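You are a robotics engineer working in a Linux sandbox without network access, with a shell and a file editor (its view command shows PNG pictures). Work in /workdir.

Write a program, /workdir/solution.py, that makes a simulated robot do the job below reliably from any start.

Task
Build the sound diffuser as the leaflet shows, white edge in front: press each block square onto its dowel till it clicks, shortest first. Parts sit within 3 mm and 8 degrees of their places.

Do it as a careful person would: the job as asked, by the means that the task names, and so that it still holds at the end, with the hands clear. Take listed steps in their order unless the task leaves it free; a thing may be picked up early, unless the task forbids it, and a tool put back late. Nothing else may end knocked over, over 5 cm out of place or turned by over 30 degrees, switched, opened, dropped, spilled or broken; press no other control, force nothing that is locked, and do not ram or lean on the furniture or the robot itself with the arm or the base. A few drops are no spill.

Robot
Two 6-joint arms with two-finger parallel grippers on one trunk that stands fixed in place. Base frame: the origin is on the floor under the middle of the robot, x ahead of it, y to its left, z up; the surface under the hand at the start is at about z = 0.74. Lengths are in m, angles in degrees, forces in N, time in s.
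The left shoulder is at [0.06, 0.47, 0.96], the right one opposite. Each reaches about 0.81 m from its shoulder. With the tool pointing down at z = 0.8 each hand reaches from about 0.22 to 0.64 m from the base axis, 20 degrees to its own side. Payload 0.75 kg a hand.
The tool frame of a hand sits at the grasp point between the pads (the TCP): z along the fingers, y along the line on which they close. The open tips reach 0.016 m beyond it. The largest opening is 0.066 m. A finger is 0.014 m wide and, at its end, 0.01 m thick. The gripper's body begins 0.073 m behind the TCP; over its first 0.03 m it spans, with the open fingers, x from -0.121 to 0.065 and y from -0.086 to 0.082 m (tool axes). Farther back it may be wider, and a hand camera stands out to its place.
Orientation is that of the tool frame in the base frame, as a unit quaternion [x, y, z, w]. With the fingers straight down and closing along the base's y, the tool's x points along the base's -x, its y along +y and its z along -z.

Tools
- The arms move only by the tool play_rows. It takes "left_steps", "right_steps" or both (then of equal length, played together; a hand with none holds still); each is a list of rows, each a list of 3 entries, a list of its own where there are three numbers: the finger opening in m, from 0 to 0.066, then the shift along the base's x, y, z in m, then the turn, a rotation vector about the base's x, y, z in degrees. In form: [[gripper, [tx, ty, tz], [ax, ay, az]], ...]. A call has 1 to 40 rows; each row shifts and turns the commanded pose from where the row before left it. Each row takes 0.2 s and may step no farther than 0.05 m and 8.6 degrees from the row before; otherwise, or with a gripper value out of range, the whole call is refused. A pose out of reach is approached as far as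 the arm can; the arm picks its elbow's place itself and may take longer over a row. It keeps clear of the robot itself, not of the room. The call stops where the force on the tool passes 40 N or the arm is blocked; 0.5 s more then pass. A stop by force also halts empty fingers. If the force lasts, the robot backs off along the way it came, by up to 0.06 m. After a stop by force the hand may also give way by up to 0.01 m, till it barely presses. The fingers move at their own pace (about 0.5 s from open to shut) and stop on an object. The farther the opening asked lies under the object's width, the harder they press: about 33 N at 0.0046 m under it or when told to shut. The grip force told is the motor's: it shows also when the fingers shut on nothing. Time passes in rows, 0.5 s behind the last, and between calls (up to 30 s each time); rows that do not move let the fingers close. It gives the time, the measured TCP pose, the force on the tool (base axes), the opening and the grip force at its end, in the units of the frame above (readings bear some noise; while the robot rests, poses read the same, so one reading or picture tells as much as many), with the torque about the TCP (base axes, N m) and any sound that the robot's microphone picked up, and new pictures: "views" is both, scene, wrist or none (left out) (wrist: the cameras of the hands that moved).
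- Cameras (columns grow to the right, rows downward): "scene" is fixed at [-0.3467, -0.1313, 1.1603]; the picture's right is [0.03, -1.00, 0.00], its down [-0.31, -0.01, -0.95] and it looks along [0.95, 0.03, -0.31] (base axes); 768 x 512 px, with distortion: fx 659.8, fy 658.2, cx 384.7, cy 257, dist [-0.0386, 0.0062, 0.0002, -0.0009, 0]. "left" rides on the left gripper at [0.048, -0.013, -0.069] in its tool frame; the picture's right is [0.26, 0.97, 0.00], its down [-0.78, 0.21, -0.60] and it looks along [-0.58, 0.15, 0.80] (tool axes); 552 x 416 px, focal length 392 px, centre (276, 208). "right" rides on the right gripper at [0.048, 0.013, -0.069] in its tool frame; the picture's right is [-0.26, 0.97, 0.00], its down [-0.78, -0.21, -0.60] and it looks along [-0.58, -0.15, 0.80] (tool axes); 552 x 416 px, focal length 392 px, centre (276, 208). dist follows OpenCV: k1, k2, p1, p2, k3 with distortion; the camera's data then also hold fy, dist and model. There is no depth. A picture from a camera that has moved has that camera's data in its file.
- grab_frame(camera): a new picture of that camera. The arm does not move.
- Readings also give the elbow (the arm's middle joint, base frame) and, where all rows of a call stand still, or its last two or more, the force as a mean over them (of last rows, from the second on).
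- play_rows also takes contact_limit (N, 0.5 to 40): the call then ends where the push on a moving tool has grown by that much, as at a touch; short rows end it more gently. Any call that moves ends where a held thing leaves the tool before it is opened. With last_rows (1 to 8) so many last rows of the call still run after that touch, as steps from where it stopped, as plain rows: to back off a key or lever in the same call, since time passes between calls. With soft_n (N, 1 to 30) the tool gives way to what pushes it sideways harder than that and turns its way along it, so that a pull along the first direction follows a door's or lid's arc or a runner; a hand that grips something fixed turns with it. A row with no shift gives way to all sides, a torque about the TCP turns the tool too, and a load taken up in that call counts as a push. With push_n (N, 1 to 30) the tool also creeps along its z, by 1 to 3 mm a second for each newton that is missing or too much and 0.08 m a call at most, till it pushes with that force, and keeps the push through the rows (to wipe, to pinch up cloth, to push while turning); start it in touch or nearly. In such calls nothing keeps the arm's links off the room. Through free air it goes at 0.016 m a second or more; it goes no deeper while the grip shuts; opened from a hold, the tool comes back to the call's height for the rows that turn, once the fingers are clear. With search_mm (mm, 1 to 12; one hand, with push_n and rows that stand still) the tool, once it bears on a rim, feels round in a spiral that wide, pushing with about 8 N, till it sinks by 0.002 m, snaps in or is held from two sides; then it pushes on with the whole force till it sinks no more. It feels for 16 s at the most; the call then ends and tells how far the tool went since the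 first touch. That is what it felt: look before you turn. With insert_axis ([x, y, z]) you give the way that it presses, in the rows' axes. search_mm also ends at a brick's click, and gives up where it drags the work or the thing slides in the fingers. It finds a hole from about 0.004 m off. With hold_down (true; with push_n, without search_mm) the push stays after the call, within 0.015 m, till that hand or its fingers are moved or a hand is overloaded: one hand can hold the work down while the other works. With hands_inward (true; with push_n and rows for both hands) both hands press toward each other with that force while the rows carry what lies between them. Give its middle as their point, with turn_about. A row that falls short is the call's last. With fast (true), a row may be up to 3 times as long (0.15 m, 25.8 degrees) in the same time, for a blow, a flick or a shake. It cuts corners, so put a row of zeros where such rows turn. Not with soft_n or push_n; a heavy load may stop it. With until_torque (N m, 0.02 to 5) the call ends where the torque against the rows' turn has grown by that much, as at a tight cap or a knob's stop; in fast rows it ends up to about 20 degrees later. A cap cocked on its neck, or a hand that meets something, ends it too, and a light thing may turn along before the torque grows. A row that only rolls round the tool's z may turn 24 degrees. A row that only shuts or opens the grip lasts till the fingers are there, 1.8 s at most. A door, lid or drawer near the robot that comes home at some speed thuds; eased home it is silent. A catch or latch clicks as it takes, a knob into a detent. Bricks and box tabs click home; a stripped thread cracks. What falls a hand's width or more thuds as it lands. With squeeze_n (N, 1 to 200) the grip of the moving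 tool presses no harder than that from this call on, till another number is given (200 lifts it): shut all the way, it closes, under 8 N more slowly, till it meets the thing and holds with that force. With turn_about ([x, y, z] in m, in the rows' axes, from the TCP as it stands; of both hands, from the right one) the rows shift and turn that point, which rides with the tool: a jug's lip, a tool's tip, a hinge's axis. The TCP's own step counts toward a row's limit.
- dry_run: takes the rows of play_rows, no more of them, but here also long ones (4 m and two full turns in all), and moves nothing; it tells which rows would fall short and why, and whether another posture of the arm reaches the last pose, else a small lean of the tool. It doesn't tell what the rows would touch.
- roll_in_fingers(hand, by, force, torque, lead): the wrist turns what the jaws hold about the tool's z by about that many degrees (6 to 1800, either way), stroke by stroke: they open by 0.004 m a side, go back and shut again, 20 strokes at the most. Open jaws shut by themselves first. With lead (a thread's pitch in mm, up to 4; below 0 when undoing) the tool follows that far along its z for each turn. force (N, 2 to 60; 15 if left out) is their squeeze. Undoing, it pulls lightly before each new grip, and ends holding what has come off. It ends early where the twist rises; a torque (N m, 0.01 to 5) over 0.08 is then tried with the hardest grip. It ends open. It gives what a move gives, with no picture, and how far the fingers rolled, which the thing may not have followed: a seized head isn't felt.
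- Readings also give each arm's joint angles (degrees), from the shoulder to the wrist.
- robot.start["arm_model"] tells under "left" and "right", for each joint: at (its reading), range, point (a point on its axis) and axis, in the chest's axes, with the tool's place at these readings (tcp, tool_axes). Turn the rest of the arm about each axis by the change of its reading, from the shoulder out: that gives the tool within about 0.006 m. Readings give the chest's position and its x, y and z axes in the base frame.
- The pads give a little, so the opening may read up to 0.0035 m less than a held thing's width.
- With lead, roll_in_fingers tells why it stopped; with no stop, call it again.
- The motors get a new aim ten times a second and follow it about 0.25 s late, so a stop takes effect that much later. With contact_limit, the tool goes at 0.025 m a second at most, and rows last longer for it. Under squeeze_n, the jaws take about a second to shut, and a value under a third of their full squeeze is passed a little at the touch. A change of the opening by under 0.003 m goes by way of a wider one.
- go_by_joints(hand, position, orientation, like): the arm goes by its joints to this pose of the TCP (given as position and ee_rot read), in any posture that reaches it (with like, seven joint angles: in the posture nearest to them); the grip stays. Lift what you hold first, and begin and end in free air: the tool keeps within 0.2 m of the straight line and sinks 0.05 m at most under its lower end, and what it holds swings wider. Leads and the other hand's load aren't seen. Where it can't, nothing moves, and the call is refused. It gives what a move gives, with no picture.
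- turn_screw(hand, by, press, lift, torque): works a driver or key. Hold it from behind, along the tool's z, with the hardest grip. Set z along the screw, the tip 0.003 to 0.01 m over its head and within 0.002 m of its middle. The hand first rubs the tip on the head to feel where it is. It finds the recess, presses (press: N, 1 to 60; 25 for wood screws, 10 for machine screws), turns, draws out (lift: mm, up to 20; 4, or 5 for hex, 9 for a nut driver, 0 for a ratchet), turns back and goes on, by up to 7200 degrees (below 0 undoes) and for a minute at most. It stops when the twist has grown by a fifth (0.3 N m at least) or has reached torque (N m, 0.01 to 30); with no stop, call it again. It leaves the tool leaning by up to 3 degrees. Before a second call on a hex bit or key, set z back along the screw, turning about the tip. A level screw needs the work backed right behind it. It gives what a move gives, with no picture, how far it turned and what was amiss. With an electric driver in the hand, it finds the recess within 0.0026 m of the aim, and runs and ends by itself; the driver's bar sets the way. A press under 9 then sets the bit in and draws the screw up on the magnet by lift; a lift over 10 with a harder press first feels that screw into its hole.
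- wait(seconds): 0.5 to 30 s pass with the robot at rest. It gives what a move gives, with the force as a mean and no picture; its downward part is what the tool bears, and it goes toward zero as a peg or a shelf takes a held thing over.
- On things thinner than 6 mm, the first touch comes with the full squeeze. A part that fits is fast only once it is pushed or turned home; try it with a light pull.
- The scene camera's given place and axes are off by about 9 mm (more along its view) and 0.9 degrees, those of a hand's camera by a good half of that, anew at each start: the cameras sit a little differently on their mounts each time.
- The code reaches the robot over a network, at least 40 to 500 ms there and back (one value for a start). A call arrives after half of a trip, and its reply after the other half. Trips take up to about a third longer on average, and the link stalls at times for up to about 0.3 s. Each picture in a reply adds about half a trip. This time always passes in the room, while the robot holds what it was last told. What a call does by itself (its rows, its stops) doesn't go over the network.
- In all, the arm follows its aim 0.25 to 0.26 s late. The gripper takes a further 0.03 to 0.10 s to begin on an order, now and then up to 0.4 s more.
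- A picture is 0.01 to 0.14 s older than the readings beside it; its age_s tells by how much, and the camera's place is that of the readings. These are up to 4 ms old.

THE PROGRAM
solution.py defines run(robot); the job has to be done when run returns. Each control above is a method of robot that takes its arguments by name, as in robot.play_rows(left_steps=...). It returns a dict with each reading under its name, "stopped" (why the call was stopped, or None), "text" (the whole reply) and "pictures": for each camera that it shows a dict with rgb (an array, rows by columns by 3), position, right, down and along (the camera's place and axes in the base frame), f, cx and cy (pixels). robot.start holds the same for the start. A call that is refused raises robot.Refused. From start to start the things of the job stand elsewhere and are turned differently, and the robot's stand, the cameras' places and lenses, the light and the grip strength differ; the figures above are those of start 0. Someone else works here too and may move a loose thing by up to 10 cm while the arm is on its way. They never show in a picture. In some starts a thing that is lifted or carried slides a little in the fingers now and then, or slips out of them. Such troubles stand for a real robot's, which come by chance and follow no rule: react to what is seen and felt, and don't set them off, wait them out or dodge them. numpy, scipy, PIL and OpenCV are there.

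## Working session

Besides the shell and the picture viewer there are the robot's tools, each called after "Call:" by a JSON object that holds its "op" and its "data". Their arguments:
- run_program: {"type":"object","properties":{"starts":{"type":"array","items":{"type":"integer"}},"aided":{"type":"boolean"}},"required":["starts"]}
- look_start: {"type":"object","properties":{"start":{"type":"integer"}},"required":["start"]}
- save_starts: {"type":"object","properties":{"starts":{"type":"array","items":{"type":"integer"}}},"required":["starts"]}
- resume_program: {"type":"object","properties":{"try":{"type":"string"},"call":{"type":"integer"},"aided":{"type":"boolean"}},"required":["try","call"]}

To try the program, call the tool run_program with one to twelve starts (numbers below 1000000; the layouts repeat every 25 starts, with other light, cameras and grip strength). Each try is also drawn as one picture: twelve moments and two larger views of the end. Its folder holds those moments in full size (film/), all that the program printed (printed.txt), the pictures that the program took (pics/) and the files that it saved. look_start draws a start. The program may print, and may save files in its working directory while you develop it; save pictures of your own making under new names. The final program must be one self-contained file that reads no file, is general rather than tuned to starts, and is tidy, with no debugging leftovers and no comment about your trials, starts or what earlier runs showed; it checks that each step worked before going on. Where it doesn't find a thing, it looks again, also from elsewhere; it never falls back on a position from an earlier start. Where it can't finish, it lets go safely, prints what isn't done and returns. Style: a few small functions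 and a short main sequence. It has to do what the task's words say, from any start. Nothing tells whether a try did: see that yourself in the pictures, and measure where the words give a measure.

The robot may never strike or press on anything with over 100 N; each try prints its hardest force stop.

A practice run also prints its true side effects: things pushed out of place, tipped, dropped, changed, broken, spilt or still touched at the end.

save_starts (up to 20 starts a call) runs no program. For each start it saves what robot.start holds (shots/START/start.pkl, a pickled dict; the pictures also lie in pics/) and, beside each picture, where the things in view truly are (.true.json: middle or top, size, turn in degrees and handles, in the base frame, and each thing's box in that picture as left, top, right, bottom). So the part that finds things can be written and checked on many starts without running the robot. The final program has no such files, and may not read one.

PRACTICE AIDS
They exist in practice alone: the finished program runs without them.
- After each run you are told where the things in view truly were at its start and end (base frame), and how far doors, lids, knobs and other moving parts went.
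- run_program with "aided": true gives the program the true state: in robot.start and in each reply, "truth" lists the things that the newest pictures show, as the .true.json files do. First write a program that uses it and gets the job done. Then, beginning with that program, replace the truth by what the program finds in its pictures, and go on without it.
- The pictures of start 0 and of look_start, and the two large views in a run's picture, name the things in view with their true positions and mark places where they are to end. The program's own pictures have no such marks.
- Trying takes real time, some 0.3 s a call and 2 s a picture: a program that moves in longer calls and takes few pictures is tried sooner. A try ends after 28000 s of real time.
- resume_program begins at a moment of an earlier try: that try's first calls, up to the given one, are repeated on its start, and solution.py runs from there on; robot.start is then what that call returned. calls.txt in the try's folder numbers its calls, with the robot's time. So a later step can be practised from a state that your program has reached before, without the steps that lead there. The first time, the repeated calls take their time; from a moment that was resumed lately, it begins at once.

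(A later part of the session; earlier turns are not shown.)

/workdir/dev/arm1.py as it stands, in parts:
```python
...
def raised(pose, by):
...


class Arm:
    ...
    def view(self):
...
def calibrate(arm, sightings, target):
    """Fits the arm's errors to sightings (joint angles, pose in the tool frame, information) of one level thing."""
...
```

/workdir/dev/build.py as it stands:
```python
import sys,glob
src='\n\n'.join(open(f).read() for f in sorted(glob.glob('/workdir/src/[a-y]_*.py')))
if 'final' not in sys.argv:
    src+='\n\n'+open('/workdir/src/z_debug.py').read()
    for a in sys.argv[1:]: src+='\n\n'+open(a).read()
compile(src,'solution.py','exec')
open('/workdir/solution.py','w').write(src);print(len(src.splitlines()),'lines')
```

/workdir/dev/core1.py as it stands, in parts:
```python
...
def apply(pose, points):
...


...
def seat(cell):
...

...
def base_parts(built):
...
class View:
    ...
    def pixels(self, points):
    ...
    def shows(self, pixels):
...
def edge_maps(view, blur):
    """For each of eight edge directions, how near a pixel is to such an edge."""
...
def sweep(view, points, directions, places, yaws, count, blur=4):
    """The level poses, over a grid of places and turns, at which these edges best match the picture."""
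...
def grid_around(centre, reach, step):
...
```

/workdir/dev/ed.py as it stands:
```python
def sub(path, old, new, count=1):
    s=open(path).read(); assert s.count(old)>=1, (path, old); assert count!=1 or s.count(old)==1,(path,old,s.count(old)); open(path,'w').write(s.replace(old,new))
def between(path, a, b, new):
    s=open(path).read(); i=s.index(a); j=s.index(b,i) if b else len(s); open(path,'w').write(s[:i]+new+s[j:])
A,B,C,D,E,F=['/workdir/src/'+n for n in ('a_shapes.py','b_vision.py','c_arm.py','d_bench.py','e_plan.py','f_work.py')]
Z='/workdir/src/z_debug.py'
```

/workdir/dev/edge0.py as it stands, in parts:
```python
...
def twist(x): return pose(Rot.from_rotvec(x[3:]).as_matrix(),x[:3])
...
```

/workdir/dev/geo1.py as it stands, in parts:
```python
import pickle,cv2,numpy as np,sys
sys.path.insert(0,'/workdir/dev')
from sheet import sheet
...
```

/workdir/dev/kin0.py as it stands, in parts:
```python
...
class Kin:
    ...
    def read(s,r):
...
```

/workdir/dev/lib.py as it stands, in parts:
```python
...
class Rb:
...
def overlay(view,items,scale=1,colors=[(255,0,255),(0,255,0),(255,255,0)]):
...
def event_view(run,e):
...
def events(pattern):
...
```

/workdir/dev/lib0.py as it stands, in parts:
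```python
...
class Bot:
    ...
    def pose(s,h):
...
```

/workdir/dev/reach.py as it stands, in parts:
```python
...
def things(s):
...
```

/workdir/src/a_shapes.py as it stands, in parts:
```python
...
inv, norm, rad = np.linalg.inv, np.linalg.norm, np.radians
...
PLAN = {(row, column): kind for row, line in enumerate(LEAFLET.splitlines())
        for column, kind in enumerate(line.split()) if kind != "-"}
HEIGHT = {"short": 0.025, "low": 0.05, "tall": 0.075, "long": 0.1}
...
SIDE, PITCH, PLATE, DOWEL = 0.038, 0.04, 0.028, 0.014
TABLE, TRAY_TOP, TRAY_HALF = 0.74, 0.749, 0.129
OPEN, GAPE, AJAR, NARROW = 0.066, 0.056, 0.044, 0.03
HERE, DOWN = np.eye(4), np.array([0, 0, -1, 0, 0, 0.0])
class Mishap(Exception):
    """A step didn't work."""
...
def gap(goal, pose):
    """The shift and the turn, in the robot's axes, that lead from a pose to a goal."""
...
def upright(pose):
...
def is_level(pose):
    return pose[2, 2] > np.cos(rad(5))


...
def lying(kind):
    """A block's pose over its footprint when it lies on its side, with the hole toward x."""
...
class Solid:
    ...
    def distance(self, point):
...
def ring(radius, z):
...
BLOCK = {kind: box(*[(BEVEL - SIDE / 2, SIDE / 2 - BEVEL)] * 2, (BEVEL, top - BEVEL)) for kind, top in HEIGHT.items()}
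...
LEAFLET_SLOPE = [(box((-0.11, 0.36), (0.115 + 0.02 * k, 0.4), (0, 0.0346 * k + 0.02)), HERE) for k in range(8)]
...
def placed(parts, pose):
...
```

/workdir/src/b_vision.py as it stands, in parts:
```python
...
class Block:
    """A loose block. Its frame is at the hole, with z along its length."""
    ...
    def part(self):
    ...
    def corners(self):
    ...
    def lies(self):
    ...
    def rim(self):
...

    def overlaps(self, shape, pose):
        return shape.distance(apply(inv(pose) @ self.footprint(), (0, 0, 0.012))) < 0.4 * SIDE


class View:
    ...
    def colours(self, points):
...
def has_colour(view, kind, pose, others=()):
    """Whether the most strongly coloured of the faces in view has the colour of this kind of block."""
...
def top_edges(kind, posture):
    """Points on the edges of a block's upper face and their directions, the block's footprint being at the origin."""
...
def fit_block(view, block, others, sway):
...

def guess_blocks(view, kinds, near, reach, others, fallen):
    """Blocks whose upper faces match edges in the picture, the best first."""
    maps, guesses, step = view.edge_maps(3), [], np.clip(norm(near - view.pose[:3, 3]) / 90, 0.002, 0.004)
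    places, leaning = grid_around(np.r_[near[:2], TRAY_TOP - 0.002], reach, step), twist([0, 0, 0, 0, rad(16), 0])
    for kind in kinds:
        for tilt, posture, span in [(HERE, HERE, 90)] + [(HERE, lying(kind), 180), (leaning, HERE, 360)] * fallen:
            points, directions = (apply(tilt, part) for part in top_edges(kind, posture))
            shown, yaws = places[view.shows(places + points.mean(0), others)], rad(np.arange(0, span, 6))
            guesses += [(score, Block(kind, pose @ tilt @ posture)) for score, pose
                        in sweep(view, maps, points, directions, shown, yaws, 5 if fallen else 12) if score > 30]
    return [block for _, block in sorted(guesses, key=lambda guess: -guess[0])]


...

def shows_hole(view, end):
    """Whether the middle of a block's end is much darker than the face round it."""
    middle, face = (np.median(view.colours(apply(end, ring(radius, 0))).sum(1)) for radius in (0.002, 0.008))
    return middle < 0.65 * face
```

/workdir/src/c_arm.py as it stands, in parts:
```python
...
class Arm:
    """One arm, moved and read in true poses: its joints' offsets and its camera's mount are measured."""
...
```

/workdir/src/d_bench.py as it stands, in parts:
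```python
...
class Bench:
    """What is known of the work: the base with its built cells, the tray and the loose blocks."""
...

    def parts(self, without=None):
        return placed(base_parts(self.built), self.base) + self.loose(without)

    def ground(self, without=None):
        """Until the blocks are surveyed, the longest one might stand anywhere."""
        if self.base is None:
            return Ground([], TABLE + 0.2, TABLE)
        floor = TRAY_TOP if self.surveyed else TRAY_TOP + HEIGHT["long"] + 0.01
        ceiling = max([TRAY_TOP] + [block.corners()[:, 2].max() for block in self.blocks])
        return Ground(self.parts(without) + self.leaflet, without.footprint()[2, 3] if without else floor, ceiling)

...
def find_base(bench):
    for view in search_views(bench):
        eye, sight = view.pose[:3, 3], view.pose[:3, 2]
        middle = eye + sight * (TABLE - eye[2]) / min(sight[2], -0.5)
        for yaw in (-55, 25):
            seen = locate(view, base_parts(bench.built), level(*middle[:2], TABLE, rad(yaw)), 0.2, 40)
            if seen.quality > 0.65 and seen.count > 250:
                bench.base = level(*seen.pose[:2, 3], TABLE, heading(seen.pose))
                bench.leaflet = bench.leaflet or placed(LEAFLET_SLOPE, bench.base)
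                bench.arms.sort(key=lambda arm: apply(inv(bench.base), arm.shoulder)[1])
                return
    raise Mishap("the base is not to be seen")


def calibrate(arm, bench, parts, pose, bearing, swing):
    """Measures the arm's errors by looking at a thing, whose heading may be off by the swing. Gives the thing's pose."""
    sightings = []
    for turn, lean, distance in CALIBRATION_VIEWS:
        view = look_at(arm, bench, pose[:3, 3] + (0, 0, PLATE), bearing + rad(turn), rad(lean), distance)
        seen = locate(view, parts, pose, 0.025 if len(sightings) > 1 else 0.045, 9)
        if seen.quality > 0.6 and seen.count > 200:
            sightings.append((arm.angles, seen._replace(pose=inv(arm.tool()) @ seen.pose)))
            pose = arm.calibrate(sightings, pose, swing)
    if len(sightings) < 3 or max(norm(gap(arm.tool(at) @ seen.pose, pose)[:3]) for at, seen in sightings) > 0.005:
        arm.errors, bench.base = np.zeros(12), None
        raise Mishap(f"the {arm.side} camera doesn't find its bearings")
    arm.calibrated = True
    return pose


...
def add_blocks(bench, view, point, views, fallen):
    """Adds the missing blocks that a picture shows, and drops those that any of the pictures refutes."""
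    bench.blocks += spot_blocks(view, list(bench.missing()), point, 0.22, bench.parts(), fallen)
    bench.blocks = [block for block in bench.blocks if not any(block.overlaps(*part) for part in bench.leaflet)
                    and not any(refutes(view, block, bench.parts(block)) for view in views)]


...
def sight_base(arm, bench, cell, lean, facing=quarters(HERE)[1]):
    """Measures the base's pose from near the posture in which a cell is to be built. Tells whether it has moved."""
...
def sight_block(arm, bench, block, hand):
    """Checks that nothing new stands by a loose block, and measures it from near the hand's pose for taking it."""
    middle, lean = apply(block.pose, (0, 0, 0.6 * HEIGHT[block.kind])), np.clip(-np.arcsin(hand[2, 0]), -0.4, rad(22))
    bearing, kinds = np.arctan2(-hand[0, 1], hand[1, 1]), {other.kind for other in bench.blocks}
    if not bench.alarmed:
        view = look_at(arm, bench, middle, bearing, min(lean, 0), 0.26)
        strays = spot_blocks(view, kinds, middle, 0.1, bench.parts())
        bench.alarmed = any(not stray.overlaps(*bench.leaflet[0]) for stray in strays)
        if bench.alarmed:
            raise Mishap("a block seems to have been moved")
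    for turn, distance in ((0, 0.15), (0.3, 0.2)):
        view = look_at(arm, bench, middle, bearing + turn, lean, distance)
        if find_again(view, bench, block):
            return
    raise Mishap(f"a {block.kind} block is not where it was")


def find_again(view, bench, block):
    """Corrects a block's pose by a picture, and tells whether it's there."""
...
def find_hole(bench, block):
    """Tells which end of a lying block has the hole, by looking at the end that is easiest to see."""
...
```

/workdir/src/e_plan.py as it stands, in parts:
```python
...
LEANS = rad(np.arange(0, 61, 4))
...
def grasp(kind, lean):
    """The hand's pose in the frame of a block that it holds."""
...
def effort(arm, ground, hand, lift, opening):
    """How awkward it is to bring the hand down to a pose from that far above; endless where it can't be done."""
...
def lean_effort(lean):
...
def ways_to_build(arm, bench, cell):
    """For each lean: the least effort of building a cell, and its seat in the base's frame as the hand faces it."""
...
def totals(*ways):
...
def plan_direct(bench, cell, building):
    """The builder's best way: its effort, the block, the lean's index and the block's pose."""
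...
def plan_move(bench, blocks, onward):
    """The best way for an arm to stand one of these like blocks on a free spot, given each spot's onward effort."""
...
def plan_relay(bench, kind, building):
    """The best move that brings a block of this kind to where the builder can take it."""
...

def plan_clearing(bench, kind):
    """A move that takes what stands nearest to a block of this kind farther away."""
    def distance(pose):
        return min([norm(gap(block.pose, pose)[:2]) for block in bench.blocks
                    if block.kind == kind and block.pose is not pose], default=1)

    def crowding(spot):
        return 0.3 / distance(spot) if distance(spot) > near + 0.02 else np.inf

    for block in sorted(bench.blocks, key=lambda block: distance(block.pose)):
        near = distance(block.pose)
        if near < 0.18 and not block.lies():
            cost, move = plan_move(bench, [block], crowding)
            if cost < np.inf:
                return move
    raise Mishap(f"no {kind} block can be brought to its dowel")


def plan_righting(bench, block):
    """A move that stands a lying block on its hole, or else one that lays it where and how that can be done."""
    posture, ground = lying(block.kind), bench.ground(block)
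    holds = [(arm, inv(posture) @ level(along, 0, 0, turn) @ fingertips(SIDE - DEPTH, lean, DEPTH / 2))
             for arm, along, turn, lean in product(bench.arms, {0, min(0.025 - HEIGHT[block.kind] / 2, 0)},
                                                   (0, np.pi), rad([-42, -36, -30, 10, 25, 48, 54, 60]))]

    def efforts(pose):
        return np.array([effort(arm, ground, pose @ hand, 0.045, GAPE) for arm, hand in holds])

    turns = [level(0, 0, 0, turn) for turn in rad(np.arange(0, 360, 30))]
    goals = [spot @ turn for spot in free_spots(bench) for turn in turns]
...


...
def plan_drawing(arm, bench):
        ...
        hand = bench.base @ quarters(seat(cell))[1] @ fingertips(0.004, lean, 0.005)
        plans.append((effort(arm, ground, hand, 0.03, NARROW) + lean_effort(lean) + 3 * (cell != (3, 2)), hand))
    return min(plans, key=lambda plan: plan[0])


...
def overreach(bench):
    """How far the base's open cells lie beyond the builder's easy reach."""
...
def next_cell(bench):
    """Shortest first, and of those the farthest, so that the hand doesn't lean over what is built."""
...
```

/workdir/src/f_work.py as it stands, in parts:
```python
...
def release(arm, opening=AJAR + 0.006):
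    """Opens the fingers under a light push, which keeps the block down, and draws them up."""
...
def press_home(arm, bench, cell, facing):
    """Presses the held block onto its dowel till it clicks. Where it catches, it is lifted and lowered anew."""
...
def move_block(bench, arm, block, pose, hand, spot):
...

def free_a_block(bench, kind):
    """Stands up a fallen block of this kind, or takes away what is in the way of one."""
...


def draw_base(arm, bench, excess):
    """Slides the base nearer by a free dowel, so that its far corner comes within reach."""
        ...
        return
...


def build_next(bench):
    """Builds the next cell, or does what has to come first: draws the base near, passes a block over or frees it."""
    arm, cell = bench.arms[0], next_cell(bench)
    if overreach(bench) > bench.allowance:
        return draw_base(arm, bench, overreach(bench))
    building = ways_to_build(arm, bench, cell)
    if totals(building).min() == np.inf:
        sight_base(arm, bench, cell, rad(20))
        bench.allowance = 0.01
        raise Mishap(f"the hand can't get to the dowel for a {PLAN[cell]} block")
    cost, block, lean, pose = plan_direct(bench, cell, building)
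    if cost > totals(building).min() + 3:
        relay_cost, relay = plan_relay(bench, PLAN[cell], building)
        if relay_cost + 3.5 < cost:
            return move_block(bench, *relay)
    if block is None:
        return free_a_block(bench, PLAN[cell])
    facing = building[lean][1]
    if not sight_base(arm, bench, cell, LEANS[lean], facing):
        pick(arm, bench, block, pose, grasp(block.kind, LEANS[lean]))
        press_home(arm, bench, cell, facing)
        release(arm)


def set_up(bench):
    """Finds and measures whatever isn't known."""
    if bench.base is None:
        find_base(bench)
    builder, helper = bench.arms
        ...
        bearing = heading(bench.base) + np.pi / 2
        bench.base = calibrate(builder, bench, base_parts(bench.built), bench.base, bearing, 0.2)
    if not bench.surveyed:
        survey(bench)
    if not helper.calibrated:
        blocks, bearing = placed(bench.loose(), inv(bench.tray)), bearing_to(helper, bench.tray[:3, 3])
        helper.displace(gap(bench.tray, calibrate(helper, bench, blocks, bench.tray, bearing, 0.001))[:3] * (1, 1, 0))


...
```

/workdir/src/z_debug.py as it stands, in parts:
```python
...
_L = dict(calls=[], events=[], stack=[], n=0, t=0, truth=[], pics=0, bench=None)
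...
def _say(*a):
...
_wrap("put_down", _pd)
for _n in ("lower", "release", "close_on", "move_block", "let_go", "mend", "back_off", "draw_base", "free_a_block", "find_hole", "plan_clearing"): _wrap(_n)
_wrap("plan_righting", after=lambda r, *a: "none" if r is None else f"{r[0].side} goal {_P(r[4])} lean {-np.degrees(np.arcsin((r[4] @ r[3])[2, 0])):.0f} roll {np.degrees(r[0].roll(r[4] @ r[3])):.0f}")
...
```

```bash
cd /workdir && cat > /tmp/e.py <<'E'
import sys;sys.path.insert(0,'/workdir/dev')
from ed import *
# leaflet test
sub(B,'''    def overlaps(self, shape, pose):
        return shape.distance(apply(inv(pose) @ self.footprint(), (0, 0, 0.012))) < 0.4 * SIDE
''','''    def bottom(self):
        return self.corners()[:, 2].min()

    def overlaps(self, shape, pose, margin=0.4 * SIDE):
        return shape.distance(apply(inv(pose) @ self.footprint(), (0, 0, 0.012))) < margin
''')
sub(D,'''    def parts(self, without=None):''','''    def only_printed(self, block):
        """Whether a block that was spotted is a picture on the leaflet."""
        return block.overlaps(*self.leaflet[0], 0)

    def parts(self, without=None):''')
sub(D,'''if not any(block.overlaps(*part) for part in bench.leaflet)
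                    and''','''if not bench.only_printed(block)
                    and''')
sub(D,'any(not stray.overlaps(*bench.leaflet[0]) for stray in strays)','not all(map(bench.only_printed, strays))')
sub(D,'without.footprint()[2, 3] if without else floor','without.bottom() if without else floor')
sub(D,'''                bench.leaflet = bench.leaflet or placed(LEAFLET_SLOPE, bench.base)
''','''                bench.leaflet = bench.leaflet or placed(LEAFLET_SLOPE, bench.base)
''')
sub(F,'''        bench.base = calibrate(builder, bench, base_parts(bench.built), bench.base, bearing, 0.2)
''','''        bench.base = calibrate(builder, bench, base_parts(bench.built), bench.base, bearing, 0.2)
        bench.leaflet = placed(LEAFLET_SLOPE, bench.base)
    elif not bench.surveyed:
        sight_base(builder, bench, (2, 1), 0)
''')
sub(D,'seen.quality > 0.6 and seen.count > 200','seen.quality > 0.48 and seen.count > 200')
sub(E,'''        plans.append((effort(arm, ground, hand, 0.03, NARROW) + lean_effort(lean) + 3 * (cell != (3, 2)), hand))
''','''        cost = effort(arm, ground, raised(hand, 0.004), 0.03, NARROW)
        plans.append((cost + lean_effort(lean) + 3 * (cell != (3, 2)), hand))
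''')
between(B,'def guess_blocks','def shows_hole','''def attitudes(kind, fallen):
    """The ways in which a block may rest: its posture, its tilt about a lower edge, and the turns that tell apart."""
    yield HERE, HERE, 90
    if fallen:
        yield lying(kind), HERE, 180
        for (posture, length), angle in product([(HERE, SIDE), (lying(kind), HEIGHT[kind])], rad([16, 34])):
            yield posture, twist([0, 0, length / 2 * np.sin(angle), 0, angle, 0]), 360


def guess_blocks(view, kinds, near, reach, others, fallen):
    """Blocks whose upper faces match edges in the picture, the best first."""
    maps, guesses, step = view.edge_maps(3), [], np.clip(norm(near - view.pose[:3, 3]) / 90, 0.002, 0.004)
    places = grid_around(np.r_[near[:2], TRAY_TOP - 0.002], reach, step)
    for kind in kinds:
        for posture, tilt, span in attitudes(kind, fallen):
            points, directions = top_edges(kind, posture)
            points, directions = apply(tilt, points), directions @ tilt[:3, :3].T
            shown, yaws = places[view.shows(places + points.mean(0), others)], rad(np.arange(0, span, 6))
            guesses += [(score, Block(kind, pose @ tilt @ posture)) for score, pose
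                        in sweep(view, maps, points, directions, shown, yaws, 5 if fallen else 12) if score > 30]
    return [block for _, block in sorted(guesses, key=lambda guess: -guess[0])]


def spot_blocks(view, kinds, near, reach, others, fallen=False):
    """The blocks of these kinds that show within reach of a place, among other things. Fallen ones may lean or lie."""
    found = []
    for block in guess_blocks(view, kinds, near, reach, others, fallen):
        rivals = [other for other in found if fallen and block.overlaps(*other.part())]
        known = others + [other.part() for other in found if other not in rivals]
        if view.shows(block.rim(), known).mean() > 0.8 and has_colour(view, block.kind, block.pose, known):
            seen = fit_block(view, block, known, 0.15 if fallen else 0.01)
            footprint = upright(seen.pose) if is_level(seen.pose) else seen.pose
            block.pose, block.quality = footprint @ block.posture(), seen.quality
            grounded = abs(block.bottom() - TRAY_TOP + 0.004) < 0.014 and not any(block.overlaps(*at) for at in known)
            if grounded and seen.quality > max([0.77 if fallen else 0.72] + [other.quality for other in rivals]):
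                found = [other for other in found if other not in rivals] + [block]
    return found


''')
E
python /tmp/e.py; cat > dev/x_drop.py <<'E'
# ---- test footer: lets blocks go in mid-lift, to see how they land and how they are recovered
import os; _S = int(os.getcwd().split("start")[-1]); _rng = np.random.default_rng(_S + 1000); _dropped = set(); _arm_next = [None]
_pk0, _play0 = pick, Arm.play
def pick(arm, bench, block, pose, hand):
    _pk0(arm, bench, block, pose, hand)
    n = len(bench.built)
    if n not in _dropped and is_level(block.pose) and _rng.random() < {"short": .25, "low": .35, "tall": .6, "long": .6}[block.kind]:
        _dropped.add(n); _arm_next[0] = arm
def _play1(self, steps, **o):
    if _arm_next[0] is not self: return _play0(self, steps, **o)
    _arm_next[0] = None; k = int(_rng.integers(6, 9)); steps = list(steps)[:k + 2]
    rows = [[0 if i < k - 1 else 0.05, s[:3].tolist(), np.degrees(s[3:]).tolist()] for i, s in enumerate(steps)] + [[0.05, [0] * 3, [0] * 3]] * 2
    self.robot.play_rows(**{f"{self.side}_steps": rows}); _say("DROP", self.load, k)
    self.lag = np.zeros(6); self.grip = 0.05; _play0(self, [np.zeros(6)], views="wrist")
Arm.play = _play1
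_sv0 = survey
def survey(bench):
    _sv0(bench)
    _say("TRUTH", [(t["name"][:5], [int(1000 * x) for x in t["centre"]], t["tilt"]) for t in _L["truth"] if t.get("tilt", 0) > 3 and "block" in t["name"]])
_run1 = run
def run(robot):
    import io, contextlib
    with contextlib.redirect_stdout(io.StringIO()) as f: _run1(robot)
    print(f.getvalue().splitlines()[-1]); _say(f.getvalue())
E
python dev/build.py dev/x_drop.py; python dev/t_plan.py plain 21 23 | cut -c1-100
```

```text
1547 lines
21 15 ['D40', 9] 5s
23 15 ['D40', 6] 8s
```

Call:
{"op": "run_program", "data": {"starts": [50,51,52,53], "aided": true}}

```text
start 50: the program ran to its end; ended at 2471 s after 1266 calls; force stops 0; side effects: none; picture: runs/023_start50/film.png
truly, at the start (base frame, m): diffuser base middle [0.588, -0.196, 0.761], turned -36.0 degrees; low block middle [0.346, 0.076, 0.774], turned -47.0 degrees; short block middle [0.296, 0.029, 0.761], turned -47.0 degrees; tall block middle [0.396, 0.124, 0.786], turned -47.0 degrees; short block middle [0.343, -0.021, 0.761], turned -47.0 degrees; long block middle [0.446, 0.171, 0.799], turned -47.0 degrees; low block middle [0.393, 0.026, 0.774], turned -47.0 degrees; long block middle [0.494, 0.121, 0.799], turned -47.0 degrees; short block middle [0.39, -0.071, 0.761], turned -47.0 degrees; tall block middle [0.443, 0.073, 0.786], turned -47.0 degrees; long block middle [0.541, 0.07, 0.799], turned -47.0 degrees; tall block middle [0.491, 0.023, 0.786], turned -47.0 degrees; tall block middle [0.538, -0.027, 0.786], turned -47.0 degrees; low block middle [0.44, -0.024, 0.774], turned -47.0 degrees; short block middle [0.437, -0.122, 0.761], turned -47.0 degrees; low block middle [0.488, -0.074, 0.774],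 turned -47.0 degrees
truly, at the end (base frame, m): diffuser base middle [0.588, -0.197, 0.761], turned -36.0 degrees; low block middle [0.672, -0.184, 0.793], turned -37.0 degrees; short block middle [0.536, -0.233, 0.781], turned -125.0 degrees; tall block middle [0.569, -0.257, 0.806], turned -37.0 degrees; short block middle [0.601, -0.28, 0.781], turned -36.0 degrees; long block middle [0.625, -0.248, 0.818], turned -36.0 degrees; low block middle [0.504, -0.209, 0.793], turned -36.0 degrees; long block middle [0.397, -0.021, 0.799], turned 18.0 degrees; short block middle [0.551, -0.145, 0.781], turned -36.0 degrees; tall block middle [0.584, -0.169, 0.806], turned -37.0 degrees; long block middle [0.616, -0.192, 0.818], turned -36.0 degrees; tall block middle [0.575, -0.113, 0.806], turned -37.0 degrees; tall block middle [0.648, -0.216, 0.806], turned -36.0 degrees; low block middle [0.592, -0.224, 0.793], turned -36.0 degrees; low block middle [0.607, -0.136, 0.793], turned -37.0 degrees
14 of 15 blocks are pressed on.

start 51: the program ran to its end; ended at 2720 s after 1373 calls; force stops 0; side effects: tile teal0 was dropped, not set down; tile teal3 was dropped, not set down; tile brown2 was dropped, not set down; picture: runs/023_start51/film.png
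truly, at the start (base frame, m): diffuser base middle [0.554, -0.143, 0.761], turned -57.0 degrees; low block middle [0.332, 0.137, 0.774], turned -45.0 degrees; short block middle [0.283, 0.088, 0.761], turned -45.0 degrees; tall block middle [0.38, 0.186, 0.786], turned -45.0 degrees; short block middle [0.332, 0.04, 0.761], turned -45.0 degrees; long block middle [0.429, 0.235, 0.799], turned -45.0 degrees; low block middle [0.381, 0.089, 0.774], turned -45.0 degrees; long block middle [0.478, 0.187, 0.799], turned -45.0 degrees; short block middle [0.381, -0.009, 0.761], turned -45.0 degrees; tall block middle [0.429, 0.138, 0.786], turned -45.0 degrees; long block middle [0.527, 0.138, 0.799], turned -45.0 degrees; tall block middle [0.478, 0.089, 0.786], turned -45.0 degrees; tall block middle [0.527, 0.04, 0.786], turned -45.0 degrees; low block middle [0.43, 0.04, 0.774], turned -45.0 degrees; short block middle [0.43, -0.058, 0.761], turned -45.0 degrees; low block middle [0.479, -0.009, 0.774], turned -45.0 degrees
truly, at the end (base frame, m): diffuser base middle [0.554, -0.143, 0.761], turned -57.0 degrees; low block middle [0.471, -0.126, 0.794], turned -54.0 degrees; short block middle [0.493, -0.159, 0.781], turned 34.0 degrees; tall block middle [0.515, -0.193, 0.806], turned -147.0 degrees; short block middle [0.537, -0.226, 0.781], turned -57.0 degrees; long block middle [0.571, -0.204, 0.818], turned -57.0 degrees; low block middle [0.549, -0.171, 0.793], turned -57.0 degrees; long block middle [0.582, -0.148, 0.818], turned -57.0 degrees; short block middle [0.538, -0.082, 0.781], turned -57.0 degrees; tall block middle [0.56, -0.115, 0.806], turned -147.0 degrees; long block middle [0.462, 0.028, 0.799], turned -138.0 degrees; tall block middle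 [0.571, -0.06, 0.806], turned -56.0 degrees; tall block middle [0.604, -0.182, 0.806], turned -56.0 degrees; low block middle [0.593, -0.093, 0.793], turned -57.0 degrees; short block middle [0.615, -0.126, 0.781], turned -57.0 degrees; low block middle [0.638, -0.16, 0.793], turned -57.0 degrees
14 of 15 blocks are pressed on.

start 52: the program ran to its end; ended at 2187 s after 728 calls; force stops 0; side effects: none; picture: runs/023_start52/film.png
truly, at the start (base frame, m): diffuser base middle [0.573, -0.13, 0.761], turned -53.0 degrees; low block middle [0.326, 0.128, 0.774], turned -45.0 degrees; short block middle [0.277, 0.08, 0.761], turned -45.0 degrees; tall block middle [0.375, 0.177, 0.786], turned -45.0 degrees; short block middle [0.326, 0.031, 0.761], turned -45.0 degrees; long block middle [0.425, 0.225, 0.799], turned -45.0 degrees; low block middle [0.375, 0.079, 0.774], turned -45.0 degrees; long block middle [0.473, 0.176, 0.799], turned -45.0 degrees; short block middle [0.374, -0.018, 0.761], turned -45.0 degrees; tall block middle [0.424, 0.128, 0.786], turned -45.0 degrees; long block middle [0.521, 0.127, 0.799], turned -45.0 degrees; tall block middle [0.472, 0.079, 0.786], turned -45.0 degrees; tall block middle [0.521, 0.03, 0.786], turned -45.0 degrees; low block middle [0.423, 0.03, 0.774], turned -45.0 degrees; short block middle [0.423, -0.067, 0.761], turned -45.0 degrees; low block middle [0.472, -0.019, 0.774], turned -45.0 degrees
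truly, at the end (base frame, m): diffuser base middle [0.572, -0.13, 0.761], turned -53.0 degrees; low block middle [0.488, -0.118, 0.793], turned -54.0 degrees; short block middle [0.512, -0.15, 0.781], turned -143.0 degrees; tall block middle [0.535, -0.182, 0.806], turned -143.0 degrees; short block middle [0.559, -0.214, 0.781], turned -54.0 degrees; long block middle [0.591, -0.191, 0.818], turned -54.0 degrees; low block middle [0.568, -0.158, 0.793], turned -54.0 degrees; long block middle [0.484, -0.066, 0.796], turned 28.0 degrees; short block middle [0.632, -0.111, 0.781], turned -54.0 degrees; tall block middle [0.576, -0.103, 0.806], turned -54.0 degrees; long block middle [0.6, -0.135, 0.818], turned -54.0 degrees; tall block middle [0.584, -0.047, 0.806], turned -54.0 degrees; tall block middle [0.624, -0.167, 0.806], turned -53.0 degrees; low block middle [0.608, -0.079, 0.793], turned -54.0 degrees; short block middle [0.552, -0.07, 0.781], turned -53.0 degrees; low block middle [0.656, -0.143, 0.793], turned -54.0 degrees
14 of 15 blocks are pressed on.

start 53: the program ran to its end; ended at 1544 s after 792 calls; force stops 0; side effects: none; picture: runs/023_start53/film.png
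truly, at the start (base frame, m): diffuser base middle [0.588, -0.136, 0.761], turned -51.0 degrees; low block middle [0.35, 0.149, 0.774], turned -46.0 degrees; short block middle [0.301, 0.101, 0.761], turned -46.0 degrees; tall block middle [0.4, 0.197, 0.786], turned -46.0 degrees; short block middle [0.349, 0.051, 0.761], turned -46.0 degrees; long block middle [0.449, 0.245, 0.799], turned -46.0 degrees; low block middle [0.398, 0.099, 0.774], turned -46.0 degrees; long block middle [0.497, 0.195, 0.799], turned -46.0 degrees; short block middle [0.397, 0.002, 0.761], turned -46.0 degrees; tall block middle [0.448, 0.147, 0.786], turned -46.0 degrees; long block middle [0.546, 0.146, 0.799], turned -46.0 degrees; tall block middle [0.496, 0.098, 0.786], turned -46.0 degrees; tall block middle [0.544, 0.048, 0.786], turned -46.0 degrees; low block middle [0.447, 0.05, 0.774], turned -46.0 degrees; short block middle [0.445, -0.048, 0.761], turned -46.0 degrees; low block middle [0.495, 0.0, 0.774], turned -46.0 degrees
truly, at the end (base frame, m): diffuser base middle [0.59, -0.135, 0.761], turned -50.0 degrees; low block middle [0.623, -0.081, 0.793], turned -50.0 degrees; short block middle [0.649, -0.112, 0.781], turned -50.0 degrees; tall block middle [0.592, -0.107, 0.806], turned -140.0 degrees; short block middle [0.531, -0.158, 0.781], turned -140.0 degrees; long block middle [0.536, -0.102, 0.818], turned -50.0 degrees; low block middle [0.674, -0.143, 0.793], turned -50.0 degrees; long block middle [0.613, -0.194, 0.818], turned -51.0 degrees; short block middle [0.582, -0.22, 0.781], turned -50.0 degrees; tall block middle [0.557, -0.189, 0.806], turned -141.0 degrees; long block middle [0.618, -0.138, 0.818], turned -51.0 degrees; tall block middle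 [0.644, -0.168, 0.806], turned -50.0 degrees; tall block middle [0.597, -0.051, 0.806], turned -50.0 degrees; low block middle [0.505, -0.128, 0.793], turned -50.0 degrees; short block middle [0.567, -0.076, 0.781], turned -50.0 degrees; low block middle [0.587, -0.163, 0.793], turned -50.0 degrees
15 of 15 blocks are pressed on.
```

```bash
cd /workdir; for s in 50 51 52 53; do echo == $s; grep "DROP\|MISHAP\|TRUTH \[(\|missing {'\|plan_righting\|-> none\|goal (\|shows_hole\|plan_clearing" runs/023_start$s/log.txt | grep -v "not in the fingers\|plan_righting\|shows_hole" | sed 's/  */ /g; s/tray (.*//' | cut -c1-110; done
```

```text
== 50
[127 t=286] DROP short 6
[230 t=474] DROP low 6
[277 t=568] DROP low 6
[323 t=663] DROP tall 6
[400 t=801] DROP tall 7
[476 t=938] DROP long 8
[521 t=1028] DROP long 8
[530 t=1094] TRUTH [('long ', [537, 165, 764], 96)]
[584 t=1209] -> left goal (374.8 -4.6 749.0 y102.2 t0.0) lean 54 roll -29
[609 t=1283] DROP long 6
[615 t=1302] TRUTH [('long ', [392, -25, 799], 180)]
[675 t=1409] MISHAP a long block doesn't click
[690 t=1438] TRUTH [('long ', [392, -23, 799], 180)]
[752 t=1562] MISHAP a long block doesn't click
[765 t=1589] TRUTH [('long ', [394, -23, 799], 180)]
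[857 t=1736] MISHAP a long block doesn't click
[870 t=1764] TRUTH [('long ', [395, -23, 799], 180)]
[956 t=1919] MISHAP a long block doesn't click
[969 t=1947] TRUTH [('long ', [396, -23, 799], 180)]
[1061 t=2093] MISHAP a long block doesn't click
[1074 t=2122] TRUTH [('long ', [396, -22, 799], 180)]
[1164 t=2282] MISHAP a long block doesn't click
[1177 t=2311] TRUTH [('long ', [397, -21, 799], 180)]
[1247 t=2451] MISHAP a long block doesn't click
== 51
[70 t=168] DROP short 6
[127 t=279] DROP short 6
[171 t=378] MISHAP a short block is not where it was
[330 t=663] DROP tall 8
[390 t=773] DROP tall 7
[436 t=867] DROP tall 7
[513 t=1016] DROP tall 8
[579 t=1150] DROP long 7
[589 t=1222] TRUTH [('long ', [581, 188, 764], 95)]
[677 t=1398] DROP long 8
[686 t=1460] TRUTH [('long ', [581, 188, 764], 95)]
[722 t=1539] -> left goal (410.8 155.8 749.0 y-44.8 t0.0) lean -30 roll -2
[745 t=1595] DROP long 7
[752 t=1620] TRUTH [('long ', [431, 99, 799], 180)]
[824 t=1760] MISHAP a long block doesn't click
[836 t=1788] TRUTH [('long ', [457, 21, 799], 180)]
[905 t=1910] MISHAP a long block doesn't click
[917 t=1937] TRUTH [('long ', [458, 21, 799], 180)]
[998 t=2072] MISHAP a long block doesn't click
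[1013 t=2104] TRUTH [('long ', [457, 23, 799], 180)]
[1095 t=2238] MISHAP a long block doesn't click
[1109 t=2268] TRUTH [('long ', [458, 25, 799], 180)]
[1175 t=2387] MISHAP a long block doesn't click
[1189 t=2416] TRUTH [('long ', [459, 26, 799], 180)]
[1250 t=2527] MISHAP a long block doesn't click
[1264 t=2557] TRUTH [('long ', [460, 28, 799], 180)]
[1352 t=2699] MISHAP a long block doesn't click
== 52
[191 t=433] DROP low 8
[238 t=543] DROP low 7
[284 t=654] DROP low 7
[329 t=761] DROP tall 6
[379 t=873] DROP tall 6
[455 t=1037] DROP tall 6
[496 t=1142] DROP long 6
[562 t=1292] DROP long 8
[571 t=1333] TRUTH [('long ', [424, 126, 768], 90)]
[623 t=1455] -> left goal (422.9 -18.7 749.0 y104.9 t0.0) lean 54 roll -30
[647 t=1528] DROP long 8
[657 t=1608] TRUTH [('long ', [484, -66, 796], 17)]
[667 t=1703] TRUTH [('long ', [484, -66, 796], 17)]
[677 t=1797] TRUTH [('long ', [484, -66, 796], 17)]
[687 t=1889] TRUTH [('long ', [484, -66, 796], 17)]
[695 t=1936] TRUTH [('long ', [484, -66, 796], 17)]
[705 t=2053] TRUTH [('long ', [484, -66, 796], 17)]
[715 t=2158] TRUTH [('long ', [484, -66, 796], 17)]
== 53
[124 t=263] DROP short 6
[173 t=368] DROP low 8
[188 t=417] MISHAP a low block is not where it was
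[336 t=669] DROP tall 8
[446 t=868] DROP tall 8
[495 t=966] DROP tall 8
[564 t=1108] DROP long 6
[644 t=1259] DROP long 6
[713 t=1389] DROP long 8
```

```bash
cd /workdir && for s in 50 51 52; do echo == $s; grep -B3 -A2 "shows_hole" runs/023_start$s/log.txt | grep "picture\|->" | sed 's/  */ /g' | cut -c1-200; done; python - <<'E'
import pickle,numpy as np
for s,lo,hi in ((50,526,612),(51,684,748)):
    L=pickle.load(open(f'/workdir/runs/023_start{s}/log.pkl','rb'))['calls'];last=None
    for i in range(lo,hi):
        c=L[i];T=c['truth'] or [];T=T['things'] if isinstance(T,dict) else T
        k=[(t['tilt']//10*10) for t in T if 'long' in t['name'] and t['centre'][2]!=.818]
        if k and k!=last: print(s,i+1,c['stack'][-2:],[(t['centre'],t['tilt']) for t in T if 'long' in t['name'] and t['centre'][2]!=.818]);last=k
E
```

```text
== 50
[584 t=1209] picture 137 right
[584 t=1209] -> False [array([79.3, 61.8, 50.9], dtype=float32), array([62.9, 43.3, 37.5], dtype=float32), array([61. , 41.6, 26.7], dtype=float32), array([56.6, 38.6, 24.5], dtype=float32)]
== 51
[720 t=1528] picture 172 right
[722 t=1539] picture 173 left
[722 t=1539] -> False [array([16.8, 13.2, 10.4], dtype=float32), array([28.4, 20.5, 13.7], dtype=float32), array([38.1, 26.8, 16.7], dtype=float32), array([44.9, 31.1, 19. ], dtype=float32)]
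== 52
[623 t=1455] picture 150 right
[623 t=1455] -> False [array([54.8, 38.5, 23.7], dtype=float32), array([54.5, 38.2, 23.6], dtype=float32), array([53.9, 38.1, 23.4], dtype=float32), array([51.3, 36.7, 22.9], dtype=float32)]
50 527 ['survey'] [([0.446, 0.171, 0.799], 0), ([0.537, 0.165, 0.764], 96)]
50 541 ['move_block', 'put_down'] [([0.537, 0.165, 0.764], 96)]
50 542 ['put_down', 'lower'] [([0.488, 0.023, 0.809], 1), ([0.537, 0.165, 0.764], 96)]
50 580 ['press_home', 'lower'] [([0.537, 0.165, 0.764], 96)]
50 594 ['move_block', 'put_down'] [([0.371, 0.003, 0.819], 179)]
50 595 ['put_down', 'lower'] [([0.369, 0.0, 0.814], 180)]
51 685 ['survey'] [([0.484, -0.031, 0.799], 0), ([0.581, 0.188, 0.764], 95)]
51 717 ['press_home', 'lower'] [([0.581, 0.188, 0.764], 95)]
51 731 ['move_block', 'put_down'] [([0.401, 0.161, 0.816], 178)]
51 737 ['put_down', 'release'] [([0.406, 0.162, 0.799], 180)]
51 745 ['pick', 'close_on'] [([0.406, 0.162, 0.799], 179)]
51 746 ['move_block', 'put_down'] [([0.431, 0.099, 0.799], 180)]
```

```bash
cd /workdir && cat > dev/v_hole.py <<'E'
from lib import *
ims=[]
for run,n in [(a.split(':')[0],int(a.split(':')[1])) for a in sys.argv[1:]]:
    e=[e for r,e in events(run) if e['n']==n][0];v=event_view('/workdir/runs/'+run,e)
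    k,p=min([(k,p) for k,p in e['blocks'] if p[2,2]<.5],key=lambda b:norm(v.pixels(b[1][:3,3])-v.centre))
    b=Bench.__new__(Bench);b.blocks=[Block(k,p)];b.base=e['base'];b.built=e['built'];ok=find_again(v,b,b.blocks[0]);p=b.blocks[0].pose
    im=overlay(v,[([(BLOCK[k],HERE)],p)],scale=3);c=(v.pixels(p[:3,3])*3).astype(int)
    for r in (.002,.008):
        for u in v.pixels(apply(p,ring(r,0))): im[int((u[1]+.5)*3),int((u[0]+.5)*3)]=(0,255,0)
    im=np.pad(im,((250,250),(250,250),(0,0)))[c[1]:c[1]+500,c[0]:c[0]+500];ims.append(np.uint8(255*(im/255.)**.6));print(ok,np.degrees(np.arccos(-(p[:3,2]@(v.pose[:3,3]-p[:3,3]))/norm(v.pose[:3,3]-p[:3,3]))),norm(v.pose[:3,3]-p[:3,3]))
cv2.imwrite('/workdir/v/a.jpg',np.hstack(ims)[:,:,::-1])
E
python dev/v_hole.py 023_start50:137 023_start51:173 023_start52:150; grep -h -B3 -A1 "shows_hole" runs/02[01]*/log.txt | grep "> [TF]" | sed 's/array(//g; s/, dtype=float32)//g; s/  */ /g' | cut -c1-140
```

```text
True 39.8152509080974 0.1873541914646602
True 42.59067725777935 0.16713256721297048
True 43.78632248803186 0.18733146565504988
[145 t=318] -> False [[100.3, 79.3, 48.6], [99.4, 78.3, 47.4], [99.4, 79. , 47.6], [102. , 80.9, 49.3]]
[385 t=776] -> False [[82.4, 46.2, 22.9], [82.7, 46. , 23. ], [83.4, 46.1, 23.2], [85.7, 47.1, 23.3]]
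[688 t=1295] -> False [[39. , 53.6, 39.2], [39. , 53.2, 38.9], [39. , 53.2, 38.8], [37. , 48.5, 35.6]]
[887 t=1649] -> False [[49.4, 34.7, 21.7], [48.9, 34.6, 21.8], [48.5, 34.6, 21.7], [46.5, 33.6, 22.1]]
[399 t=669] -> False [[42.4, 74.3, 66.4], [42.4, 73.8, 65.8], [42. , 72.8, 64.7], [39.7, 64.8, 59. ]]
[552 t=927] -> False [[37.7, 33. , 28.9], [38. , 33.2, 29.6], [38.1, 33.4, 29.8], [37.5, 33.2, 29.6]]
[339 t=744] -> False [[75.1, 40.7, 17.9], [74.7, 40.9, 18.3], [74.1, 40.5, 17.9], [76. , 41.7, 18.3]]
[518 t=1070] -> False [[43.2, 61. , 45.5], [42.3, 61.1, 45.2], [42.3, 60.5, 45. ], [39.8, 54.5, 41.2]]
[672 t=1352] -> True [[9. , 8.6, 6.9], [9.6, 8.6, 7.1], [9.8, 8.6, 7.5], [36.3, 28.2, 20.7]]
[505 t=860] -> True [[18.7, 12.8, 7.8], [19.2, 13. , 7.8], [21.6, 15.3, 8.4], [37.7, 27.7, 16.9]]
[521 t=895] -> True [[21.8, 14.6, 8.2], [21.7, 14.4, 8.5], [23.8, 15.8, 8.9], [40.3, 29.6, 18.8]]
```

View /workdir/v/a.jpg

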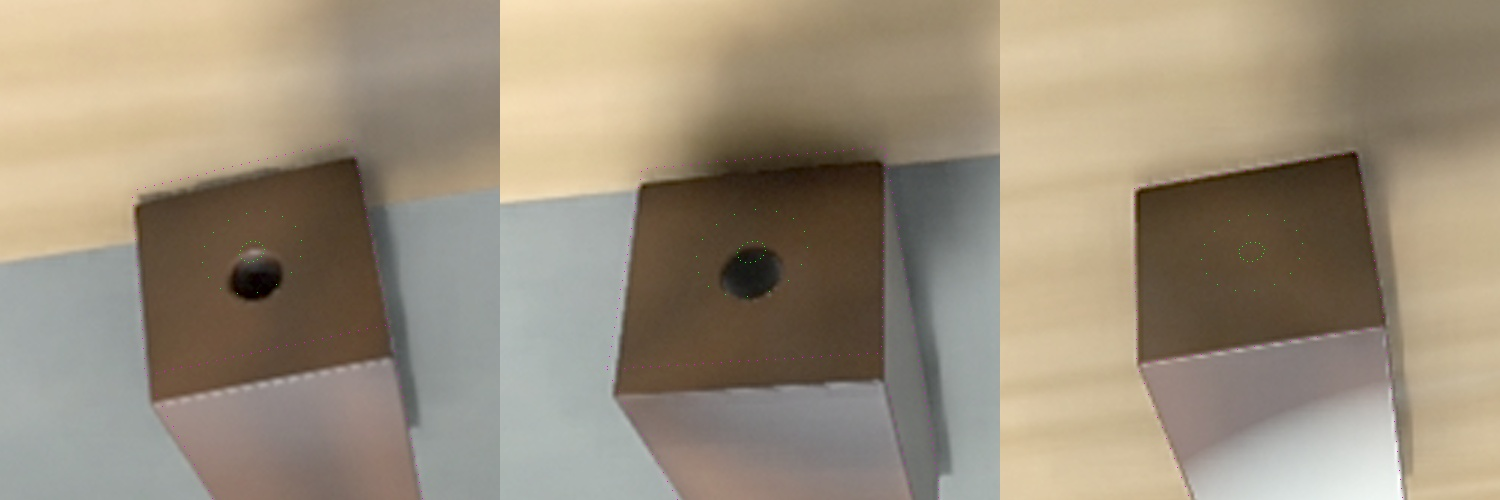

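```bash
cd /workdir && awk -F'[][ ]' '$2>=647 && $2<=668' runs/023_start52/log.txt | sed 's/  */ /g' | cut -c1-140 | head -40; grep -A1 missing runs/023_start52/log.txt | tail -4; tail -14 runs/023_start52/log.txt | cut -c1-100
```

```text
[647 t=1528] press_home (2, 0) long
[647 t=1528] DROP long 8
[648 t=1533] MISHAP the block is not in the fingers
[648 t=1533] let_go 
[650 t=1537] sight_base 
[651 t=1540] picture 158 right
[651 t=1540] -> fit q 0.82 n 1645 (569.9 -135.0 740.5 y-53.3 t0.1)
[651 t=1540] -> (569.9 -135.0 740.5 y-53.3 t0.1) true-est [ 2. 5. -0.5] yaw 0.3 tilt 0
[651 t=1540] survey 
[652 t=1544] picture 159 right
[653 t=1549] picture 160 right
[654 t=1554] picture 161 right
[655 t=1559] picture 162 right
[656 t=1593] picture 163 right
[657 t=1608] picture 164 right
[657 t=1608] -> missing {} tray (423.1 75.6 740.0 y-45.1 t0.0)
[657 t=1608] TRUTH [('long ', [484, -66, 796], 17)]
[657 t=1608] sight_base 
[658 t=1625] picture 165 right
[658 t=1625] -> fit q 0.83 n 1627 (570.3 -135.0 739.9 y-53.3 t0.3)
[658 t=1625] -> (570.3 -135.0 739.9 y-53.3 t0.3) true-est [1.7 4.9 0.1] yaw 0.3 tilt 0
[658 t=1625] let_go 
[660 t=1628] sight_base 
[661 t=1631] picture 166 right
[661 t=1631] -> fit q 0.84 n 1655 (569.9 -134.8 740.6 y-53.3 t0.1)
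[661 t=1631] -> (569.9 -134.8 740.6 y-53.3 t0.1) true-est [ 2.1 4.8 -0.6] yaw 0.3 tilt 0
[661 t=1631] survey 
[662 t=1636] picture 167 right
[663 t=1641] picture 168 right
[664 t=1646] picture 169 right
[665 t=1652] picture 170 right
[666 t=1685] picture 171 right
[667 t=1703] picture 172 right
[667 t=1703] -> missing {} tray (423.1 75.6 740.0 y-45.1 t0.0)
[667 t=1703] TRUTH [('long ', [484, -66, 796], 17)]
[667 t=1703] sight_base 
[668 t=1722] picture 173 right
[668 t=1722] -> fit q 0.84 n 1571 (570.5 -135.2 739.9 y-53.3 t0.3)
[668 t=1722] -> (570.5 -135.2 739.9 y-53.3 t0.3) true-est [1.6 5.1 0.1] yaw 0.3 tilt 0
[668 t=1722] let_go 
        long(472 -60 749)TILT17
--
[715 t=2158]   -> missing {} tray (423.1 75.6 740.0 y-45.1 t0.0)
        long(473 -59 747)TILT18
Trouble: the block is not in the fingers
Trouble: the block is not in the fingers
Trouble: the block is not in the fingers
Trouble: the block is not in the fingers
Trouble: the hand can't get to the dowel for a long block
Trouble: the hand can't get to the dowel for a long block
Trouble: the hand can't get to the dowel for a long block
Trouble: the hand can't get to the dowel for a long block
Trouble: the hand can't get to the dowel for a long block
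Trouble: the hand can't get to the dowel for a long block
Trouble: the hand can't get to the dowel for a long block
Not done: the long block in row 3 from the back, column 1.
14 of 15 blocks are pressed on.
```

```bash
cd /workdir && cat > /tmp/e.py <<'E'
import sys;sys.path.insert(0,'/workdir/dev')
from ed import *
sub(A,'np.cos(rad(5))','np.cos(rad(3))')
between(B,'def shows_hole',None,'''def shows_hole(view, end):
    """Whether a spot near the middle of a block's end is much darker than the face all round it."""
    spots = grid_around((0, 0, 0), 0.006, 0.001)[:, None]
    inner, outer = (view.colours(apply(end, spots + ring(radius, 0))).sum(2) for radius in (0.0012, 0.008))
    return (np.median(inner, 1) / np.percentile(outer, 20, 1)).min() < 0.7
''')
between(E,'def plan_clearing','def plan_righting','''def distance_from(wanted, pose):
    return min([norm(gap(other, pose)[:2]) for other in wanted if other is not pose], default=1)


def plan_clearing(bench, block, wanted):
    """A move that takes a block farther away from the wanted poses."""
    def crowding(spot):
        distance = distance_from(wanted, spot)
        return 0.3 / distance if distance > distance_from(wanted, block.pose) + 0.02 else np.inf

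    return plan_move(bench, [block], crowding)[1]


''')
between(F,'def free_a_block','def draw_base','''def make_room(bench, wanted, reach):
    """Stands up a wanted block that lies, or moves the nearest block within reach of the wanted poses, if it can."""
    def distance(block):
        fallen = block.lies() and any(block.pose is pose for pose in wanted)
        return 0 if fallen else distance_from(wanted, block.pose)

    for block in sorted([block for block in bench.blocks if distance(block) < reach], key=distance):
        if block.lies():
            find_hole(bench, block)
        move = plan_righting(bench, block) if block.lies() else plan_clearing(bench, block, wanted)
        if move:
            move_block(bench, *move)
            return True
    return False


''')
between(F,'def build_next','def set_up','''def build_next(bench):
    """Builds the next cell, or does what has to come first: draws the base near, makes room or passes a block over."""
    arm, cell = bench.arms[0], next_cell(bench)
    if overreach(bench) > bench.allowance:
        return draw_base(arm, bench, overreach(bench))
    kind, building = PLAN[cell], ways_to_build(arm, bench, cell)
    if totals(building).min() == np.inf:
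        if make_room(bench, [bench.base @ seat(cell)], 0.1):
            return
        bench.allowance = 0.01
        raise Mishap(f"the hand can't get to the dowel for a {kind} block")
    cost, block, lean, pose = plan_direct(bench, cell, building)
    if cost > totals(building).min() + 3:
        relay_cost, relay = plan_relay(bench, kind, building)
        if relay_cost + 3.5 < cost:
            return move_block(bench, *relay)
    if block is None:
        if make_room(bench, [other.pose for other in bench.blocks if other.kind == kind], 0.18):
            return
        raise Mishap(f"no {kind} block can be brought to its dowel")
    facing = building[lean][1]
    if not sight_base(arm, bench, cell, LEANS[lean], facing):
        pick(arm, bench, block, pose, grasp(kind, LEANS[lean]))
        press_home(arm, bench, cell, facing)
        release(arm)


''')
sub(Z,'"free_a_block"','"make_room"')
E
python /tmp/e.py; cat > dev/t_hole.py <<'E'
from lib import *
import lib
for pat in ('02[0-9]*',):
  for run,e in events(pat):
    if 'find_hole' in e['stack'] and os.path.exists(f"{run}/v{e['n']:03d}.png"):
        v=event_view(run,e)
        k,p=min([(k,p) for k,p in e['blocks'] if p[2,2]<.5],key=lambda b:norm(v.pixels(b[1][:3,3])-v.centre))
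        b=Bench.__new__(Bench);b.blocks=[Block(k,p)];b.base=e['base'];b.built=e['built'];ok=find_again(v,b,b.blocks[0]);p=b.blocks[0].pose
        spots=grid_around((0,0,0),.006,.001)[:,None];i,o=(v.colours(apply(p,spots+ring(r,0))).sum(2) for r in (.0012,.008));q=np.median(i,1)/np.percentile(o,20,1)
        print(run[-11:],e['n'],k,ok,shows_hole(v,p),'%.2f'%q.min(),spots[q.argmin(),0,:2]*1000,'tilt %.0f'%np.degrees(np.arccos(p[2,2])))
E
python dev/t_hole.py; cat > dev/t_state.py <<'E'
# replans from a logged state: python dev/t_state.py run picture
from lib import *
import lib
run,n=sys.argv[1],int(sys.argv[2]);sys.argv=['x','plain'];exec(open('/workdir/dev/t_plan.py').read().split('for s in [')[0])
e=[e for r,e in events(run) if e['n']==n][0];rng=np.random.default_rng(0)
b=Bench(Rb(int(run.split('start')[1])%25));b.base,b.built,b.tray=e['base'],e['built'],e['tray'];b.blocks=[Block(k,p) for k,p in e['blocks']];b.surveyed=True;b.leaflet=placed(LEAFLET_SLOPE,e['leaflet']);b.allowance=.05
try:
    while len(b.built)<15 and len(out)<30: G['build_next'](b)
except Mishap as m: print(m)
print(out)
E
python dev/t_state.py 023_start52 165
```

```text
020_start12 35 short True False 1.00 [ 3. -5.] tilt 90
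020_start12 78 low True False 0.98 [ 0. -2.] tilt 90
020_start12 122 tall True False 1.06 [ 5. -2.] tilt 90
020_start12 152 long True False 1.00 [3. 5.] tilt 90
/020_start6 73 tall True False 0.98 [3. 5.] tilt 90
/020_start6 99 long True False 1.02 [1. 5.] tilt 90
/020_start9 72 low True False 0.99 [ 0. -6.] tilt 90
/020_start9 100 tall True False 0.98 [3. 5.] tilt 90
/020_start9 123 long True True 0.25 [ 2. -1.] tilt 90
021_start43 89 long True True 0.47 [ 2. -1.] tilt 90
021_start43 93 long True True 0.45 [2. 0.] tilt 90
023_start50 137 long True True 0.16 [2. 0.] tilt 94
023_start51 172 long False False 0.82 [-6.  0.] tilt 90
023_start51 173 long True True 0.32 [0. 1.] tilt 93
023_start52 150 long True False 0.99 [3. 5.] tilt 90Traceback (most recent call last):
  File "/workdir/dev/t_state.py", line 5, in <module>
    e=[e for r,e in events(run) if e['n']==n][0];rng=np.random.default_rng(0)
      ~~~~~~~~~~~~~~~~~~~~~~~~~~~~~~~~~~~~~~~^^^
IndexError: list index out of range
```

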